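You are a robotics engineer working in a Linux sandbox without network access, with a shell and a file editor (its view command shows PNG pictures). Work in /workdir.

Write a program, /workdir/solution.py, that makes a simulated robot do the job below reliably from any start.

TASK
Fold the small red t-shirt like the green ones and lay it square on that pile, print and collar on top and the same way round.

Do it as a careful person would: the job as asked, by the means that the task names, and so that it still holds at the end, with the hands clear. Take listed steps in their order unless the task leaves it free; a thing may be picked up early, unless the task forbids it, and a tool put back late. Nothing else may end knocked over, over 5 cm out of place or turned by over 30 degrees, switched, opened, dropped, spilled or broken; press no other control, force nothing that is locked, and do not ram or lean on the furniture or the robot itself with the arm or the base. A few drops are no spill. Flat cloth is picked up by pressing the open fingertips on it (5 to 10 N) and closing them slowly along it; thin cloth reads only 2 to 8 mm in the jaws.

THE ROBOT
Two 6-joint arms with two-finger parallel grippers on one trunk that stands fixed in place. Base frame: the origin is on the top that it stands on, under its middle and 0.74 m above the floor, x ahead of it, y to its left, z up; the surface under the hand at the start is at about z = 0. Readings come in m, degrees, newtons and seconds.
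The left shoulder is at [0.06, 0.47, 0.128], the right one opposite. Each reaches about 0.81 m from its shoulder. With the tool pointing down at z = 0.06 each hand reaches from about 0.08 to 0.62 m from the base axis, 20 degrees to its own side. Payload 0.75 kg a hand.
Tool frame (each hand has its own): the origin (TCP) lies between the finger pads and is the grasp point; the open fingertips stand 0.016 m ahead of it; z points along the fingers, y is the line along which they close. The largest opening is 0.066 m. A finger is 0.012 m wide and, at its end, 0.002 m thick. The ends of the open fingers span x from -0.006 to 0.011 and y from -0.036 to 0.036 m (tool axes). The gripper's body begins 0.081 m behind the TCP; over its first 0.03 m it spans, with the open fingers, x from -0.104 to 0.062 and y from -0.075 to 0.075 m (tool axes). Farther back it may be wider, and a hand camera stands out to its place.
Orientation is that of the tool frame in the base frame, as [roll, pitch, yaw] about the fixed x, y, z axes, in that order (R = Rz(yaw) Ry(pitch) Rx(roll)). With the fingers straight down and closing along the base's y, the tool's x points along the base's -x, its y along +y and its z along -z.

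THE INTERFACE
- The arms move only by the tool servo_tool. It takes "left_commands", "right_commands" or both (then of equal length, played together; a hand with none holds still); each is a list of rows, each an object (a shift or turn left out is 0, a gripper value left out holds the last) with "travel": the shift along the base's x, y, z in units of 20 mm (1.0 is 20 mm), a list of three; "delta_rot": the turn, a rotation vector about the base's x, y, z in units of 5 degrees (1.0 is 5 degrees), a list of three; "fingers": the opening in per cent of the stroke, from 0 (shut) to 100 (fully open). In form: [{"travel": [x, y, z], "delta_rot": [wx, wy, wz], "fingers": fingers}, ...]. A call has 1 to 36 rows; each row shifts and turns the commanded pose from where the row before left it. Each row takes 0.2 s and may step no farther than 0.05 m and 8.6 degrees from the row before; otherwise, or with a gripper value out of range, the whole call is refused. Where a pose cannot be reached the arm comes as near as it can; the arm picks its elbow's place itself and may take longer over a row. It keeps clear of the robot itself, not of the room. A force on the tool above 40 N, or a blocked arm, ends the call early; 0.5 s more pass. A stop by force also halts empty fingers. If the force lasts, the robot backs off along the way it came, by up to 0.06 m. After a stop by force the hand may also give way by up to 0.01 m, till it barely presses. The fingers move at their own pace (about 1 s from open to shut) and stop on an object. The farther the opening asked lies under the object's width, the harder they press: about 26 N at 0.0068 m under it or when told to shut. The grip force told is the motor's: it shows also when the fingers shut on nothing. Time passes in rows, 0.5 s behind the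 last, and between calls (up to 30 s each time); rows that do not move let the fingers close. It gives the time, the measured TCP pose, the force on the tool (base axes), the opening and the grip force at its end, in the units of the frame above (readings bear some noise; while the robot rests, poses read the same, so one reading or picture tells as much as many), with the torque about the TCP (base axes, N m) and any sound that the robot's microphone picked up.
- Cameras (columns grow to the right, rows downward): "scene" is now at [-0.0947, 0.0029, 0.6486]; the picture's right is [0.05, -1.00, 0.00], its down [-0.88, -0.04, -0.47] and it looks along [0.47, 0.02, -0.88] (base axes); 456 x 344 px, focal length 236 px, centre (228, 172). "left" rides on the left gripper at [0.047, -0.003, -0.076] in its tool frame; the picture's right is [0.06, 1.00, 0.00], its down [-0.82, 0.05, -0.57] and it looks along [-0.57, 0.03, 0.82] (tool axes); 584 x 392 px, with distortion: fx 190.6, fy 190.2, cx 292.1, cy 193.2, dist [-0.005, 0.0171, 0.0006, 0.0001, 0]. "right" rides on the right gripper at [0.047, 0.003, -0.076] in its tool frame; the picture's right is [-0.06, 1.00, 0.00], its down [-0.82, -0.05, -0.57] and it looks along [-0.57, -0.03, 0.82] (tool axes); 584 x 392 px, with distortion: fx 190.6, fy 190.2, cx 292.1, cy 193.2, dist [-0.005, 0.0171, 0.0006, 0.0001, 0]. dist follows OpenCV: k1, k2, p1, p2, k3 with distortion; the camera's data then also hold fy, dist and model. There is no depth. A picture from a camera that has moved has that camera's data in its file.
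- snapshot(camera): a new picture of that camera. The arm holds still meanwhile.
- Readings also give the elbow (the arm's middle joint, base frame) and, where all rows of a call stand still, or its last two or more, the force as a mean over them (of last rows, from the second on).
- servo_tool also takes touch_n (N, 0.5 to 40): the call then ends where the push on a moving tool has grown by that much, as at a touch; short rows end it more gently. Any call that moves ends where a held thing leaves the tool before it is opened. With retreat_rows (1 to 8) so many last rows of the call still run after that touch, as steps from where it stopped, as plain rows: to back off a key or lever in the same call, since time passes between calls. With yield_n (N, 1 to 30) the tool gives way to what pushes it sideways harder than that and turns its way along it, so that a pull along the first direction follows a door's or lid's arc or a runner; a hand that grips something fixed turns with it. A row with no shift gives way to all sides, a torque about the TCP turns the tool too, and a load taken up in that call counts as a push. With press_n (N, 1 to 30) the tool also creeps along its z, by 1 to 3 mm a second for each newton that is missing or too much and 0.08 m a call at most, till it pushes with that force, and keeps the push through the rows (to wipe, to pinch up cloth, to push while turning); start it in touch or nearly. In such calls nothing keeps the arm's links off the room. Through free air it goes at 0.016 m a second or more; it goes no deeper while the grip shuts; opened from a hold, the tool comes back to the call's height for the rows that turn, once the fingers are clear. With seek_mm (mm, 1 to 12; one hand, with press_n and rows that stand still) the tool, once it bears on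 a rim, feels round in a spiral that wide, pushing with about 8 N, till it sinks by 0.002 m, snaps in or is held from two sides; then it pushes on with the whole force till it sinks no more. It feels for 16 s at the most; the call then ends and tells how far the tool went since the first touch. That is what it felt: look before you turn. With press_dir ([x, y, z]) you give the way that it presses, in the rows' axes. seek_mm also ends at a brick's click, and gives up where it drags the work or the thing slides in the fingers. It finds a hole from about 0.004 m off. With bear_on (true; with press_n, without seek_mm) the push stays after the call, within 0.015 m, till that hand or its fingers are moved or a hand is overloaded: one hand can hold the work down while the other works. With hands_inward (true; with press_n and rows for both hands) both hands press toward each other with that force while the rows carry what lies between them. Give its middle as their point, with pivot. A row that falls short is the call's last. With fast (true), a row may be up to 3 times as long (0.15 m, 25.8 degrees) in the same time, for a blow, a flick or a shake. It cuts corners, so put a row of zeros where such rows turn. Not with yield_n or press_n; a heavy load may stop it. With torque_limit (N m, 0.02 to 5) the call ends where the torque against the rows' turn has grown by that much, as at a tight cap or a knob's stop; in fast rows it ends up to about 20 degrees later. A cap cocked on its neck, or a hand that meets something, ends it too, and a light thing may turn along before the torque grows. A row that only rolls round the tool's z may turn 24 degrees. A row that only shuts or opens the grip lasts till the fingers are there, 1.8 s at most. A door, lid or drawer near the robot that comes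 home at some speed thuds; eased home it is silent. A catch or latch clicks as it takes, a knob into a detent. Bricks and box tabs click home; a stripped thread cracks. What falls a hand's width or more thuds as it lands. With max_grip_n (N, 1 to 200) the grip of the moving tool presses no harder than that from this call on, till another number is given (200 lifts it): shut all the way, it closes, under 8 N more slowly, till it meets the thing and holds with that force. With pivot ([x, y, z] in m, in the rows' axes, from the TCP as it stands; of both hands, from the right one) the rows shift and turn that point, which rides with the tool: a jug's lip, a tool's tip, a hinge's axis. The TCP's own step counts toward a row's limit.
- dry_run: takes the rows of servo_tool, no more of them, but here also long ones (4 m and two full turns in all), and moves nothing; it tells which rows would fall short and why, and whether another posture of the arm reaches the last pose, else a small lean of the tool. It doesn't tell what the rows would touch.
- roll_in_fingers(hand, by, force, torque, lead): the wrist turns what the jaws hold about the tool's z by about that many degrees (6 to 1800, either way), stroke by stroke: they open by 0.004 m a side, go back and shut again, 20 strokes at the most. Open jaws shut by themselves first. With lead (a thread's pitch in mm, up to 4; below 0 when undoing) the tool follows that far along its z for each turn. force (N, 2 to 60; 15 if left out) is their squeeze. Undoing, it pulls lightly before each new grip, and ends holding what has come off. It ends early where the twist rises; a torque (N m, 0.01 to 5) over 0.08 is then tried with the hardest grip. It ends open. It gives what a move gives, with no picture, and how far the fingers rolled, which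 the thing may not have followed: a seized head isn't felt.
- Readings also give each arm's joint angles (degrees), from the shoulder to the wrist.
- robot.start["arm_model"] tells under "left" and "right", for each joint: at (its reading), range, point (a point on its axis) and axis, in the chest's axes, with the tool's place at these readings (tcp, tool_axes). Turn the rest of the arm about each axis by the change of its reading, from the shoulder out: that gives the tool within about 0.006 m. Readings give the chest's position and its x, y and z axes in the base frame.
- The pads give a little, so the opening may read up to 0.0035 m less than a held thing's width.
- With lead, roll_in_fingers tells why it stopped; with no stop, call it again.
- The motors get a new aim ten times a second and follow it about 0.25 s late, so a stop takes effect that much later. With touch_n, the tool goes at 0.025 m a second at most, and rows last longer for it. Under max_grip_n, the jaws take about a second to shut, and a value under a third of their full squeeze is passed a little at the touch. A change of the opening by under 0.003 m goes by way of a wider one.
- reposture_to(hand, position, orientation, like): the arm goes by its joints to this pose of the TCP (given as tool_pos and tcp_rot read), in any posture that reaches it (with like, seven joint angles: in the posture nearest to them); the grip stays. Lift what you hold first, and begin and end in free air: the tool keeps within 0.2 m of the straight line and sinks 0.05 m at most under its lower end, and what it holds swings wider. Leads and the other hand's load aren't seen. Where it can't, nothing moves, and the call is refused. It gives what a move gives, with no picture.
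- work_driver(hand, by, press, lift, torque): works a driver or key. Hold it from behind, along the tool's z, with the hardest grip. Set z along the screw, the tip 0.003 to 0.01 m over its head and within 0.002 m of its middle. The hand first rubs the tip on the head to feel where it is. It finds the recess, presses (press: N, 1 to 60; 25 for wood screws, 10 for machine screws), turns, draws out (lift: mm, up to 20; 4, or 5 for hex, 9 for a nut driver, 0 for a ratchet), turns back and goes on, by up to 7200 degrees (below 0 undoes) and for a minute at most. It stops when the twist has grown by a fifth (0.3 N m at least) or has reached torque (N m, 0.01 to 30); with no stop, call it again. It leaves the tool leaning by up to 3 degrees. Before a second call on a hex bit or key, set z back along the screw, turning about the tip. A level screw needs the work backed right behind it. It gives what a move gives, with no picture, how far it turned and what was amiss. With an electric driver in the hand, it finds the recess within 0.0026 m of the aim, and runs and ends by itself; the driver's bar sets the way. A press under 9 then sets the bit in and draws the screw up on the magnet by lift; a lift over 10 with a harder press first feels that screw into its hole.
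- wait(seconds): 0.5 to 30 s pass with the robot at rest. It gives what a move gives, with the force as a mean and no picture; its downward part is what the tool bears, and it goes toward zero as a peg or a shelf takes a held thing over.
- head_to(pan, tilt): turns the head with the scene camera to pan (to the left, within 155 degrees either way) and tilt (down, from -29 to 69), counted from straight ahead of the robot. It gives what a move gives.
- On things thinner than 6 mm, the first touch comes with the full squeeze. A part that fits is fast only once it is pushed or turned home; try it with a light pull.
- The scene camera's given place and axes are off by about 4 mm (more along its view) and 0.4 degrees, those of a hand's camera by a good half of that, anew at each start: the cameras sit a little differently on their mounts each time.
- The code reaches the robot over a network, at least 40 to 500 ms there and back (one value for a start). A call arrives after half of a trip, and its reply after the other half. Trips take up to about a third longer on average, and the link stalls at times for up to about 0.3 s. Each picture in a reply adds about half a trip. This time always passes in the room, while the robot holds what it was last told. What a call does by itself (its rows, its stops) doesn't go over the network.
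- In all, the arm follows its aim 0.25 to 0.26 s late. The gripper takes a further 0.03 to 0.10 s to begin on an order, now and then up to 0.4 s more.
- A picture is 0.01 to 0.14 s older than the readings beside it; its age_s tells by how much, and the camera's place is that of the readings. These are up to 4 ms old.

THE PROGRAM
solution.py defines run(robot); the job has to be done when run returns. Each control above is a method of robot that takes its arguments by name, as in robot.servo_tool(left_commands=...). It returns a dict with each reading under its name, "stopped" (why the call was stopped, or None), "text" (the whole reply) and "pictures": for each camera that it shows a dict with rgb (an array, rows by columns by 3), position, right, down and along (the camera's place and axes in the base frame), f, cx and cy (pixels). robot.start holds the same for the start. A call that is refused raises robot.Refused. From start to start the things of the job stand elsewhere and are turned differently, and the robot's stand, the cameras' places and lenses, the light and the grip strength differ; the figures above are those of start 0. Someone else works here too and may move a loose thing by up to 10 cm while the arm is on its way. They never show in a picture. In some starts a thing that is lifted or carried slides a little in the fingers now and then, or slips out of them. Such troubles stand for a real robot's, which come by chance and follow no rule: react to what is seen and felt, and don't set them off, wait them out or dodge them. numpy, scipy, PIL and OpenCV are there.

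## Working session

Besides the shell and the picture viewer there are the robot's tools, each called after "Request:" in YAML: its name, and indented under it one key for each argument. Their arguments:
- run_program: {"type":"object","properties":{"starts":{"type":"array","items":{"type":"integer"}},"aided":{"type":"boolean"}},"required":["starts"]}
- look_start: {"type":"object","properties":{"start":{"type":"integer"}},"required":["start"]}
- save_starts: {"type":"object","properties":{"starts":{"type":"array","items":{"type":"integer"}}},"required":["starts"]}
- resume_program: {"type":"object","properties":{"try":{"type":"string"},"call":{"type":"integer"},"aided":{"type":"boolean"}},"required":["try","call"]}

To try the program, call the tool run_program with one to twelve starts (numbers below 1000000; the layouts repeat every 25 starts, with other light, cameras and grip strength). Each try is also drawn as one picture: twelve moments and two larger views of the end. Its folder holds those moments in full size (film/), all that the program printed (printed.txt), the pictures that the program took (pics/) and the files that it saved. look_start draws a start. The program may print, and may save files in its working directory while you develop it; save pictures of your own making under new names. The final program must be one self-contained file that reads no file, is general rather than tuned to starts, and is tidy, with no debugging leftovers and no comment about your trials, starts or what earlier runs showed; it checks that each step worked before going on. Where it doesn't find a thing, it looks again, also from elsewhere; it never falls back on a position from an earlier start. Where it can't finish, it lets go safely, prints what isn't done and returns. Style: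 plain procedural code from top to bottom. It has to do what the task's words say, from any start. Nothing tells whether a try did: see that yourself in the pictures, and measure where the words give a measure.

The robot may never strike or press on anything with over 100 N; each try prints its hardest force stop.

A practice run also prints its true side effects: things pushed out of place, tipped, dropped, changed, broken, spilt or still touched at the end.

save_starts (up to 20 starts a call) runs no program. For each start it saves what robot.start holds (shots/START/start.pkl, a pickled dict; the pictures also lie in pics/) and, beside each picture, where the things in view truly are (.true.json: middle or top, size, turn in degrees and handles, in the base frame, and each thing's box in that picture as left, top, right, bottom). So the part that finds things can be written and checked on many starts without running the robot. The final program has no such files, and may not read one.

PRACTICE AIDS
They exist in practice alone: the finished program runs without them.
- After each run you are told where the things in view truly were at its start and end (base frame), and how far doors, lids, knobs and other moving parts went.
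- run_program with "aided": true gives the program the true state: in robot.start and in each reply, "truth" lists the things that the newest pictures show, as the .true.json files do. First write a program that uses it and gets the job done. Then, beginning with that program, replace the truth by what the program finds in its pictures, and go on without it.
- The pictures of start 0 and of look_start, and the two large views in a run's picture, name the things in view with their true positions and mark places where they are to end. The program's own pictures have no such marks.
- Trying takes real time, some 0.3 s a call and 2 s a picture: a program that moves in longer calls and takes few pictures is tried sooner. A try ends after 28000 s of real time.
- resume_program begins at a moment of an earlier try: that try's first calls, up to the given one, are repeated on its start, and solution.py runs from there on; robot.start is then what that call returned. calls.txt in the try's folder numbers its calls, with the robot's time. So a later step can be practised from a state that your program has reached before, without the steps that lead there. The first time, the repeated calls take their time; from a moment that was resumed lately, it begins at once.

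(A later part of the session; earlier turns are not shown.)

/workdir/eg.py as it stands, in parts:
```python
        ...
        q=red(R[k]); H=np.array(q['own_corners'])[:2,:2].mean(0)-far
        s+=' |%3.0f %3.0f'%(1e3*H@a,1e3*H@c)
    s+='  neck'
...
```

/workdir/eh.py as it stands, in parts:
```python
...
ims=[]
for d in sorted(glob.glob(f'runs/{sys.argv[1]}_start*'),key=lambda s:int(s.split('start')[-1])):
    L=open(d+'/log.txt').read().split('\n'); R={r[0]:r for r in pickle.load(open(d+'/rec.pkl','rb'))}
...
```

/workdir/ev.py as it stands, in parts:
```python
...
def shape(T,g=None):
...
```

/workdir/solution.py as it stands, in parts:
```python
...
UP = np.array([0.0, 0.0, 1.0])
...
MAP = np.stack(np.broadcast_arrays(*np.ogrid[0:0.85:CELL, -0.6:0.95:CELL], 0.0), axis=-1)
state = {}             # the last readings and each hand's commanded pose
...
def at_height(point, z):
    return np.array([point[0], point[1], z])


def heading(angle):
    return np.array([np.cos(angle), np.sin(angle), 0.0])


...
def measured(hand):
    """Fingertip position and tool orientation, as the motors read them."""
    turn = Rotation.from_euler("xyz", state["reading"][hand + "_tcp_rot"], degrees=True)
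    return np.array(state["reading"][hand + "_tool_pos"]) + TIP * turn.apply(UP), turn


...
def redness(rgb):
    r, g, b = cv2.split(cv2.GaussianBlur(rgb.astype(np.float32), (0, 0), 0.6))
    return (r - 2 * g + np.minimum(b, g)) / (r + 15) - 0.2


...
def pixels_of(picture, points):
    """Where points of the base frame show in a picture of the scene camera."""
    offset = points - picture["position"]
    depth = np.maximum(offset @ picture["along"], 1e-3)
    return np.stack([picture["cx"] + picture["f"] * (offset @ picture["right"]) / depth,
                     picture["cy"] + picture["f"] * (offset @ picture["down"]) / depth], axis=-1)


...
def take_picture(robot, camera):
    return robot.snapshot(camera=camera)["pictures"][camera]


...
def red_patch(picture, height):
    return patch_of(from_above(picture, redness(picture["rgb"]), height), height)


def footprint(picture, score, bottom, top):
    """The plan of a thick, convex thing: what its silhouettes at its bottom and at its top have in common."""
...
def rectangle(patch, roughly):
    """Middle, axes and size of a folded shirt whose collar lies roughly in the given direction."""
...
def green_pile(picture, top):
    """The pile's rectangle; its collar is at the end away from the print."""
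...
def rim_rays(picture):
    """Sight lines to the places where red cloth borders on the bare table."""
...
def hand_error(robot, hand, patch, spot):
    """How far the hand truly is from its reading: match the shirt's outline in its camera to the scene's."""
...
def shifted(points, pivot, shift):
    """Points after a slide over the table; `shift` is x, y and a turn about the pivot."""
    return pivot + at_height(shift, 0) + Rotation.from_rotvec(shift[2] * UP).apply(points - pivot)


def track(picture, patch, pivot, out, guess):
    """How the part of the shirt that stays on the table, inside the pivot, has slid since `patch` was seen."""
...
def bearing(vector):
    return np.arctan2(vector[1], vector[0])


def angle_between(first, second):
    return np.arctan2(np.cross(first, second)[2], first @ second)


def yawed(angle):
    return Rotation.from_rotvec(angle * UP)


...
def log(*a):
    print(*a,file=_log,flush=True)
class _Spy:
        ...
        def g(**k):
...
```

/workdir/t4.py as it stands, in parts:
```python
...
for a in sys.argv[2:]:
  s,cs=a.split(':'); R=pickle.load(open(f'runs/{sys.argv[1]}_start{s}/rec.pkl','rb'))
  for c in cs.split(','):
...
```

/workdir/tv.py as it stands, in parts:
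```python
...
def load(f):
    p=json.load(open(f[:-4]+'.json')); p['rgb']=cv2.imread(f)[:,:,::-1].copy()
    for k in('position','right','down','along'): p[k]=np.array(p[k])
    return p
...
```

View /workdir/pics/m.png

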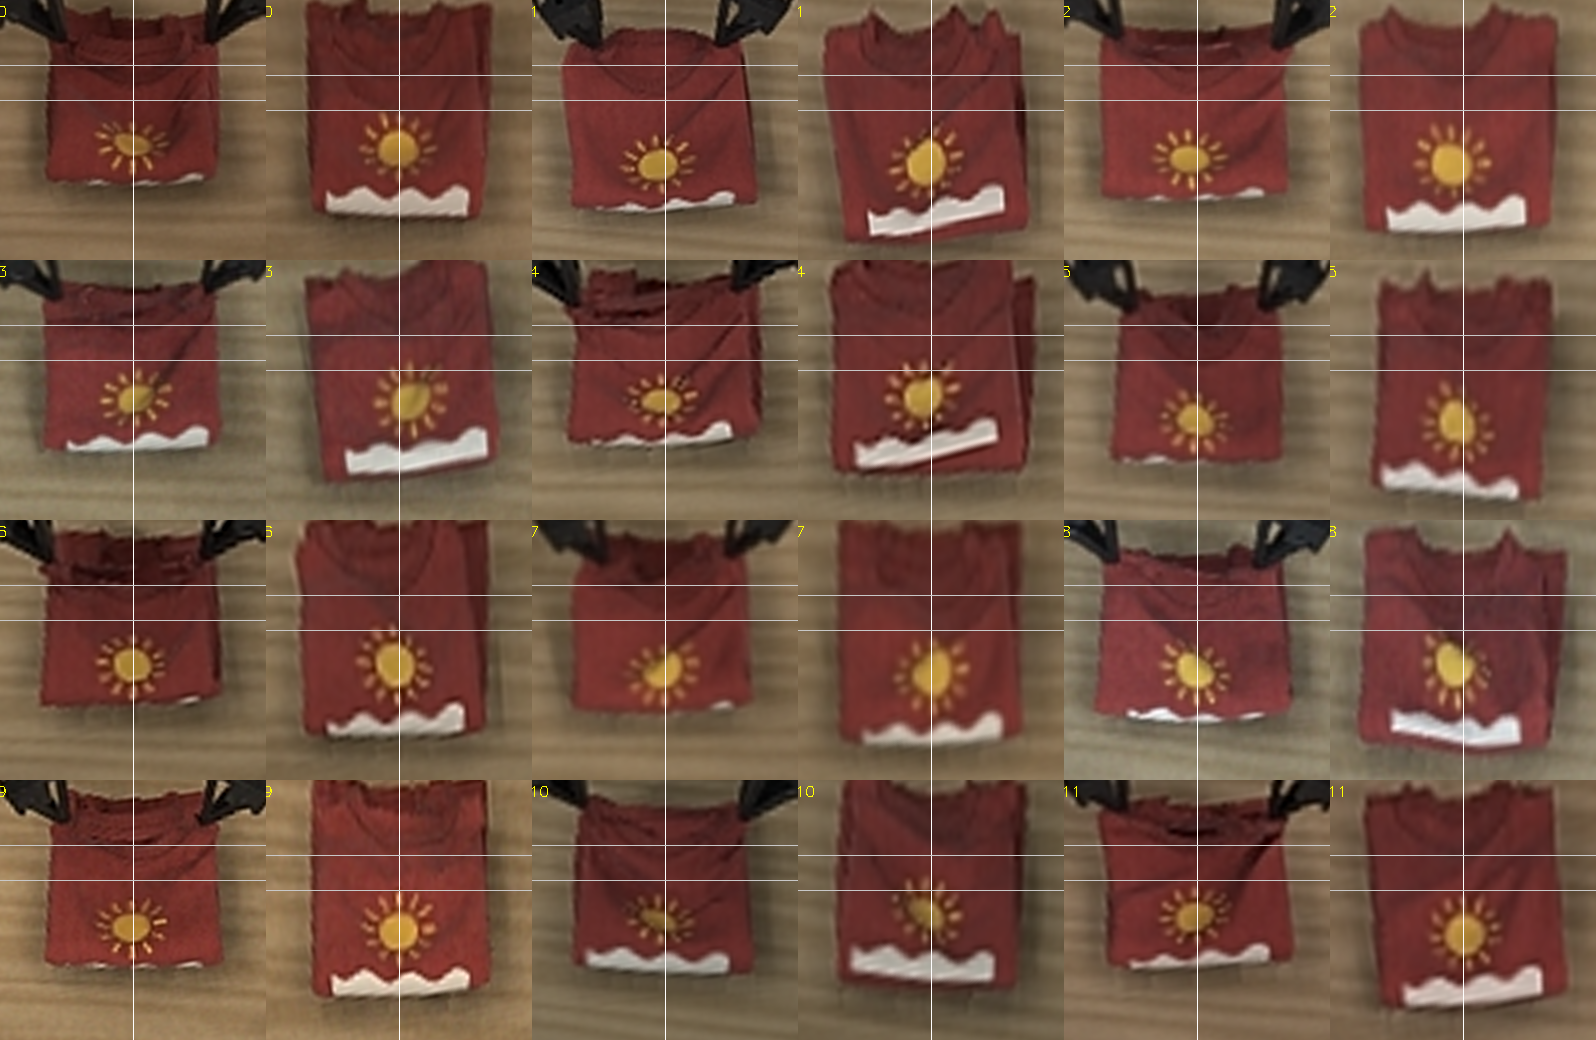

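```bash
cd /workdir && for s in 0 1 2 3 4 5 6 7 8 9 10 11; do sed -n '/^PACK/,$p' runs/013_start$s/log.txt | grep -B1 "hand_error\|PINCH\|^held" | grep "hand_error\|PINCH\|^held\|snapshot" | sed 's/snapshot.*//; s/{.*//' | cut -c1-75 | tr '\n' ' ' | sed "s/^/s$s /; s/hand_error left//g; s/\(0\.[0-9][0-9][0-9]\)[0-9]*/\1/g"; echo; done
```

```text
s0 #111   [ 6.2 -2.4  9.4] [ 3.5 -1.5 -5.2] 0.87 37 [-0.1  0.7] #116  PINCH [7.8] of [43] held -0.084 0.073  
s1 #109   [ 6.7  3.9 16.7] [ 8.9 -2.7 -3.1] 0.83 95 [ 0.  -0.1] #118  PINCH [5.3] of [42] held -0.085 0.080  
s2 #122   [8.6 0.6 3.2] [6.1 1.8 0.8] 0.81 140 [-0.  -0.2] #132  PINCH [6.6] of [48] held -0.081 0.079  
s3 #119   [ 7.5 -5.3 14.1] [3.7 1.6 0.6] 0.7 53 [ 0.6 -0.8] #125  PINCH [3.8] of [46] held -0.087 0.076  
s4 #110   [-1.3 -2.   2.7] [ 9.7 -3.9 -0.2] 0.7 125 [ 1.1 -0.4] #117  PINCH [6.3] of [47] held -0.089 0.082  
s5 #108   [10.7 -3.9 -2.7] [ 3.9  0.2 -3.6] 0.89 52 [ 2.2 -0.5] #113  PINCH [7.3] of [53] held -0.076 0.064  
s6 #110   [ 8.8 -0.2  4.3] [ 5.1  2.9 -0.7] 0.74 113 [ 0.  -0.2] #115  PINCH [7.0] of [54] held -0.084 0.077  
s7 #111   [11.7  0.1 14.7] [ 3.8  3.  -2.4] 0.95 59 [ 0.7 -0. ] #121  PINCH [6.5] of [48] held -0.080 0.076  
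s8 #109   [-22.7 -29.5  28.4] [4.5 6.4 2.7] 0.64 19 [-7.5  3.8] #116   [-19.2 -22.4  19. ] [1.4 6.5 1.1] 0.62 11 [-6.6  3.3] #120  PINCH [0.0] of [41] #128   [-22.6 -28.   27.6] [4.  6.4 2.7] 0.63 18 [-7.9  3.9] #135   [-19.4 -23.8  17.7] [1.3 6.6 1.3] 0.62 12 [-7.   3.5] #141  PINCH [0.0] of [42] 
s9 #108   [ 0.6 -0.3  2.5] [ 6.7 -1.8 -1.8] 0.97 98 [0.3 0.2] #113  PINCH [7.4] of [46] held -0.086 0.072  
s10 #131   [ 9.1 -6.7  8.8] [ 4.1 -1.8  3.8] 0.72 60 [-0.2 -1.2] #137  PINCH [6.3] of [39] held -0.084 0.075  
s11 #138   [ 0.9  7.  12.6] [ 3.2 -3.5 -0.4] 0.84 8 [-3.1 -0.1] #143  PINCH [6.2] of [45] held -0.084 0.080  
```

```bash
cd /workdir && cat > hv.py <<'E'
# hv.py RUN start:call ... : hand picture with the rim pixels used and the scene outline (raw: yellow, fitted: cyan)
import sys,re,glob,pickle,numpy as np,cv2,os
os.chdir('/tmp'); sys.path.insert(0,'/workdir')
import solution as S
from solution import *
os.chdir('/workdir'); S.log=print
ims=[]
for a in sys.argv[2:]:
    s,c=a.split(':'); c=int(c); R=pickle.load(open(f'runs/{sys.argv[1]}_start{s}/rec.pkl','rb'))
    sc=[r for r in R if r[1]=='scene' and r[0]<c][-1]; h=[r for r in R if r[0]==c][0]
    pack=footprint(sc[2],redness(sc[2]['rgb']),0.004,0.016)
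    class Rb:
        def snapshot(s,camera): return {'pictures':{camera:h[2]}}
    state['reading']=h[3]; tip=measured('left')[0]
    spot=pack['outline'][np.argmin(np.linalg.norm(pack['outline']-tip,axis=1))]
    e=hand_error(Rb(),'left',pack,spot)
    i=h[2]['rgb'][:,:,::-1].copy(); O=pack['outline']+pack['height']*UP
    for p in pixels_of(h[2],O): cv2.circle(i,tuple(np.clip(p,-99,999).astype(int)),1,(0,255,255),-1)
    if e:
        for p in pixels_of(h[2],tip+e[1].inv().apply(O-tip-e[0])): cv2.circle(i,tuple(np.clip(p,-99,999).astype(int)),1,(255,255,0),-1)
    for p in pixels_of(h[2],h[2]['position']+rim_rays(h[2])): cv2.circle(i,tuple(p.astype(int)),1,(255,0,0),-1)
    cv2.putText(i,a,(35,16),0,0.5,(0,255,255),1); ims.append(i[:,25:558])
while len(ims)%3: ims.append(ims[0]*0)
cv2.imwrite('pics/m.png',np.vstack([np.hstack(ims[i:i+3]) for i in range(0,len(ims),3)]))
E
python3 hv.py 013 8:116 11:138 0:111 3:119 10:131 2:122
```

```text
hand_error left [-19.2 -22.4  19. ] [1.4 6.5 1.1] 0.62 11 [-6.6  3.3]
hand_error left [ 0.9  7.  12.6] [ 3.2 -3.5 -0.4] 0.84 8 [-3.1 -0.1]
hand_error left [ 6.2 -2.4  9.4] [ 3.5 -1.5 -5.2] 0.87 36 [-0.1  0.8]
hand_error left [ 7.5 -5.3 14.1] [3.7 1.6 0.6] 0.7 54 [ 0.6 -0.7]
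hand_error left [ 9.1 -6.7  8.8] [ 4.1 -1.8  3.8] 0.72 61 [-0.2 -1.1]
hand_error left [8.6 0.6 3.2] [6.1 1.8 0.8] 0.81 142 [-0.  -0.2]
```

View /workdir/pics/m.png

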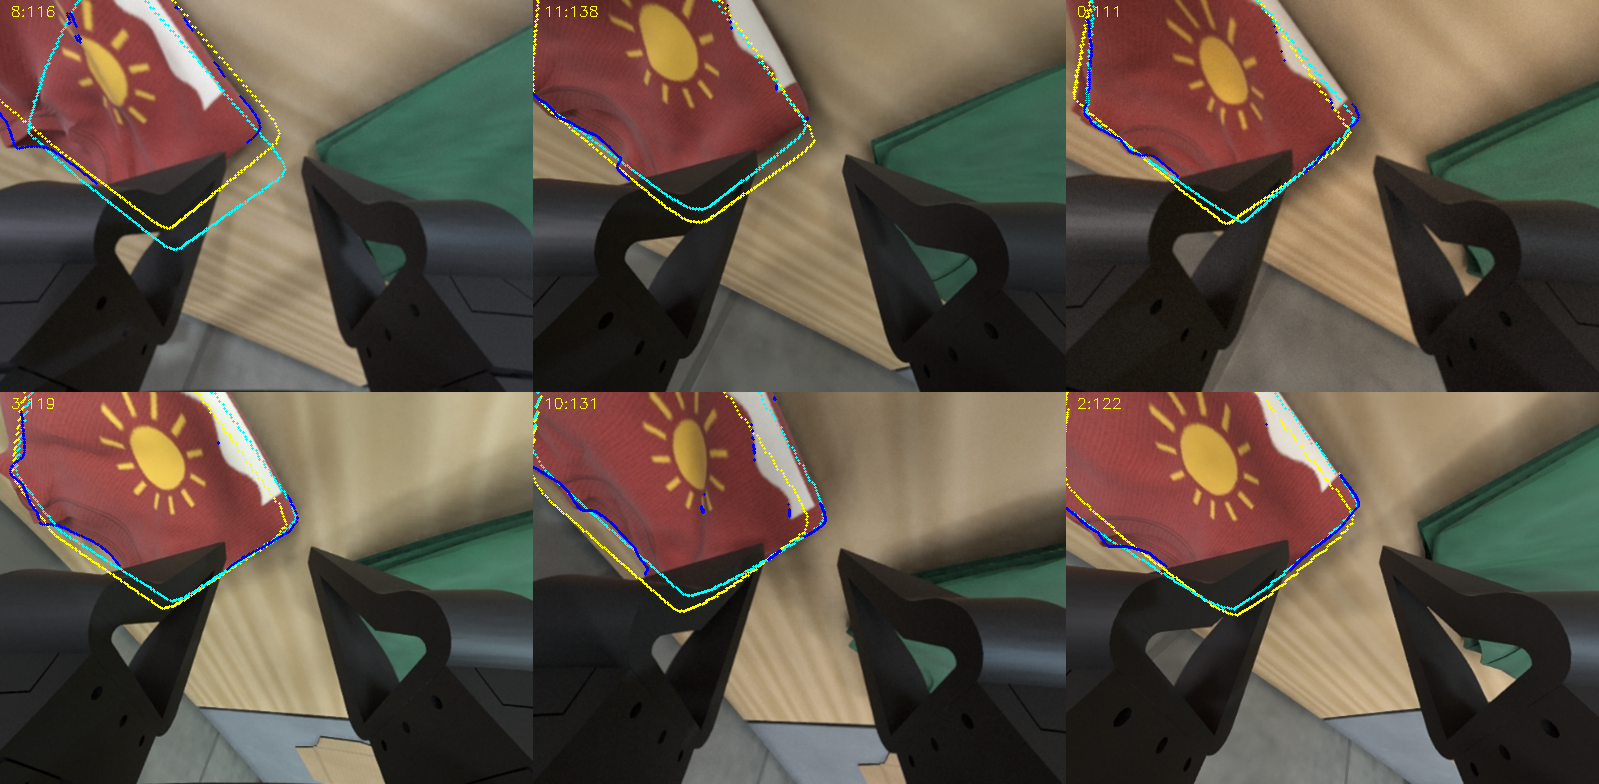

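```bash
cd /workdir && for s in $(ls shots | sort -n); do python3 - <<E
import json,glob
T=json.load(open(glob.glob('shots/$s/pics/*scene*.true.json')[0]))
T=T if isinstance(T,list) else T.get('things',T)
print($s,[(t['centre'][:2],t['yaw']+90) for t in T if 'green' in t['name']][:1],sorted({t['name'][:14] for t in T if 'shirt' not in t['name']}))
E
done
```

```text
0 [([0.414, 0.424], -18.0)] ['blue work shor']
1 [([0.314, 0.426], -9.0)] ['blue work shor']
2 [([0.303, 0.406], 3.0)] ['blue work shor']
3 [([0.29, 0.603], 12.0)] ['blue work shor']
4 [([0.261, 0.639], -12.0)] ['blue work shor']
5 [([0.295, 0.535], 11.0)] ['blue work shor']
6 [([0.316, 0.422], -4.0)] []
7 [([0.294, 0.633], 3.0)] ['blue work shor']
8 [([0.298, 0.4], -30.0)] ['blue work shor']
9 [([0.304, 0.317], -2.0)] []
10 [([0.371, 0.443], 8.0)] ['blue work shor']
11 [([0.376, 0.416], -28.0)] ['blue work shor']
12 [([0.335, 0.409], -27.0)] ['blue work shor']
```

```bash
cd /workdir && cat > ei.py <<'E'
import sys,re,glob,pickle,numpy as np,cv2,os
os.chdir('/tmp'); sys.path.insert(0,'/workdir')
import solution as S
from solution import *
os.chdir('/workdir'); S.log=lambda *a:None
def red(r): return [t for t in r[4] if 'red' in t['name']][0]
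for d in sorted(glob.glob(f'runs/{sys.argv[1]}_start*'),key=lambda s:int(s.split('start')[-1])):
    L=open(d+'/log.txt').read().split('\n'); R={r[0]:r for r in pickle.load(open(d+'/rec.pkl','rb'))}
    ii=[i for i,l in enumerate(L) if l.startswith('held')]
    if not ii: continue
    sc=lambda B:[int(l.split()[0][1:]) for l in B if 'snapshot' in l and 'scene' in l]
    k0=sc(L[:ii[-1]])[-1]; pile=green_pile(R[k0][2],0.042); g=[t for t in R[k0][4] if 'green' in t['name'] and t['centre'][2]>0.025][0]
    A=np.array([pile['along'],pile['across']])*1e3
    s='s%-2s pile-true %3.0f %3.0f %4.1f'%(d.split('start')[-1],*(A@(pile['middle']-g['centre'])),np.degrees(bearing(pile['along']))-g['yaw']-90)
    for k in sc(L[ii[-1]:])[2:6]:
        p=footprint(R[k][2],redness(R[k][2]['rgb']),0.046,0.058); p=rectangle(p,pile['along'])
        s+=' | %3.0f %3.0f %5.1f true %3.0f %3.0f'%(*(A@(p['middle']-pile['middle'])),np.degrees(angle_between(pile['along'],p['along'])),*(A@np.subtract(red(R[k])['centre'],g['centre'])))
    print(s,'%3.0f %3.0f'%(1e3*p['length'],1e3*p['width']))
E
python3 ei.py 013; grep -c "HELD False\|left the" runs/013_start*/log.txt | tr '\n' ' '
```

```text
s0  pile-true  -0   4 -1.2 |  26 -65  -7.1 true  28 -46 |   8 -42  -7.4 true   4 -25 |  -9 -14  -8.5 true -23  -1 | -12 -14  -7.9 true -23  -2 207 209
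s1  pile-true  -0  14 -1.6 |  34 -58  -6.8 true  31 -49 |  13 -32  -4.7 true   2 -26 | -13  -9  -7.6 true -25  -3 | -15  -8  -7.8 true -25  -3 218 218
s2  pile-true  -5   7  0.2 |  29 -58 -13.9 true  21 -53 |   9 -36 -14.7 true  -6 -31 | -15 -14 -13.2 true -31  -7 | -20 -13 -12.9 true -31  -7 211 213
s3  pile-true  -4   1 -0.5 |  24 -64  -7.1 true  20 -52 |   7 -40  -7.8 true  -7 -28 | -17 -15  -8.2 true -32  -5 | -18 -14  -9.2 true -32  -6 204 204
s4  pile-true  -3   6 -0.7 |  33 -71  -5.9 true  27 -54 |  14 -51  -7.2 true   3 -32 | -10 -22  -9.8 true -22  -9 | -12 -22  -9.8 true -21 -10 217 235
s5  pile-true  -6  -1 -1.7 |  28 -54  -8.2 true  29 -49 |  15 -33  -6.0 true   3 -28 |  -8  -9  -4.8 true -23  -4 |  -7  -9  -5.9 true -23  -4 213 190
s6  pile-true  -4   4 -0.4 |  30 -60  -6.4 true  32 -49 |  15 -41  -7.1 true   5 -28 |  -5 -20  -6.3 true -22  -7 |  -8 -19  -6.2 true -21  -8 216 204
s7  pile-true   2   4 -1.9 |  40 -51  -5.1 true  37 -40 |  21 -30  -2.2 true   8 -20 |   3  -5  -0.3 true -19  -1 |   1  -4  -1.1 true -19  -1 216 212
s9  pile-true  -3   7  0.1 |  29 -46  -2.4 true  30 -40 |  13 -25  -2.3 true   3 -21 |  -6  -4  -2.4 true -25   0 |  -8  -4  -3.8 true -26   0 203 186
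s10 pile-true   1   4 -1.0 |  29 -51  -2.7 true  36 -46 |  14 -30  -3.9 true   9 -27 |  -6 -11  -2.2 true -17  -7 |  -6 -11  -2.1 true -16  -7 201 196
s11 pile-true   0  17 -1.1 |  41 -51  -4.6 true  41 -43 |  25 -26  -1.8 true  17 -23 |   2  -1   1.1 true  -8  -1 |   2  -1  -0.2 true  -7  -2 209 214
runs/013_start0/log.txt:0 runs/013_start1/log.txt:1 runs/013_start10/log.txt:0 runs/013_start11/log.txt:0 runs/013_start2/log.txt:1 runs/013_start3/log.txt:0 runs/013_start4/log.txt:0 runs/013_start5/log.txt:0 runs/013_start6/log.txt:0 runs/013_start7/log.txt:1 runs/013_start8/log.txt:0 runs/013_start9/log.txt:0 
```

```bash
cd /workdir && cat > ej.py <<'E'
import sys,re,glob,pickle,numpy as np,cv2,os
from ev import shape
os.chdir('/tmp'); sys.path.insert(0,'/workdir')
import solution as S
from solution import *
os.chdir('/workdir'); S.log=lambda *a:None
def sun(pic,patch,z):
    r,g,b=cv2.split(cv2.GaussianBlur(pic['rgb'].astype(np.float32),(0,0),0.6))
    y=cv2.remap(np.minimum(r,g)-b,pixels_of(pic,MAP+z*UP).astype(np.float32),None,cv2.INTER_LINEAR)*(patch['distance']<-0.02)
    y=cv2.GaussianBlur(y,(0,0),4); return MAP[y>0.7*y.max()].mean(0)
for d in sorted(glob.glob(f'runs/{sys.argv[1]}_start*'),key=lambda s:int(s.split('start')[-1])):
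    L=open(d+'/log.txt').read().split('\n'); R={r[0]:r for r in pickle.load(open(d+'/rec.pkl','rb'))}
    ii=[i for i,l in enumerate(L) if l.startswith('STRIP')]
    B=L[ii[-2]-1:ii[-1]]
    cs=[int(l.split()[0][1:]) for l in B if 'snapshot' in l and 'scene' in l]
    patch=red_patch(R[cs[0]][2],0.005); strip=rectangle(patch,heading(np.pi)); out=strip['along']
    p0=R[min(R)][2]; pile=green_pile(p0,0.042)
    crease=strip['middle']+(strip['length']/2-pile['length']-0.027)*out
    sh=track(R[cs[1]][2],patch,crease,out,at_height(0.005*out,0)); crease,out=shifted(crease,crease,sh),yawed(sh[2]).apply(out)
    c=np.cross(UP,-out); s='s%-2s pile L %3.0f sun %3.0f'%(d.split('start')[-1],1e3*pile['length'],1e3*((sun(p0,pile,0.042)-pile['middle'])@pile['along']+pile['length']/2))
    for k in cs[-2:]:
        pic=R[k][2]; p=footprint(pic,redness(pic['rgb']),0.008,0.02)
        u,v=(p['outline']-crease)@-out,(p['outline']-crease)@c; m=(u<0.08)&(abs(v)<0.06)
        f=np.polyfit(v[m],u[m],1); q=sun(pic,p,0.025)-crease
        s+=' | edge %4.0f skew %4.0f sun %4.0f %3.0f'%(1e3*f[1],180*f[0],1e3*(q@-out-f[1]),1e3*q@c)
    print(s,shape(R[cs[-1]][4])[26:62])
E
python3 ej.py 013
```

```text
s0  pile L 209 sun  58 | edge   27 skew   13 sun   59   0 | edge   23 skew    7 sun   54   2 skew   2 neck 183, 10 hem 205,-10 to
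s1  pile L 213 sun  61 | edge   11 skew  -14 sun   65   5 | edge   10 skew  -16 sun   64   6 skew -11 neck 203, 18 hem 188, -7 to
s2  pile L 212 sun  60 | edge   20 skew   -2 sun   54  11 | edge   15 skew   -4 sun   50  13 skew  -6 neck 196, 18 hem 199,-13 to
s3  pile L 215 sun  60 | edge   30 skew  -21 sun   65 -12 | edge   30 skew  -27 sun   56  -9 skew  -5 neck 193,  0 hem 190,  2 to
s4  pile L 215 sun  61 | edge   21 skew   -4 sun   64   8 | edge   19 skew   -3 sun   61   8 skew  -9 neck 203, 22 hem 195,-19 to
s5  pile L 207 sun  58 | edge   17 skew   19 sun   56   6 | edge   15 skew   23 sun   52   8 skew   3 neck 190, -5 hem 206, -1 to
s6  pile L 208 sun  58 | edge   26 skew    2 sun   51   3 | edge   22 skew   -3 sun   52   4 skew -10 neck 185, 20 hem 206,-22 to
s7  pile L 207 sun  57 | edge   28 skew   -6 sun   52  -4 | edge   24 skew  -10 sun   49  -3 skew  -6 neck 175, 10 hem 202, -6 to
s8  pile L 218 sun  62 | edge   13 skew    3 sun   73   8 | edge   11 skew    5 sun   69  10 skew  -5 neck 194,  8 hem 189, -5 to
s9  pile L 208 sun  59 | edge   26 skew  -12 sun   48   0 | edge   24 skew  -12 sun   46   0 skew  -1 neck 169, -2 hem 200,  5 to
s10 pile L 211 sun  58 | edge   38 skew    3 sun   63   4 | edge   36 skew    4 sun   59   2 skew   2 neck 189, 14 hem 193,-17 to
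s11 pile L 209 sun  57 | edge   19 skew  -14 sun   59  -0 | edge   16 skew  -13 sun   54  -1 skew  -2 neck 193, 12 hem 197,-11 to
```

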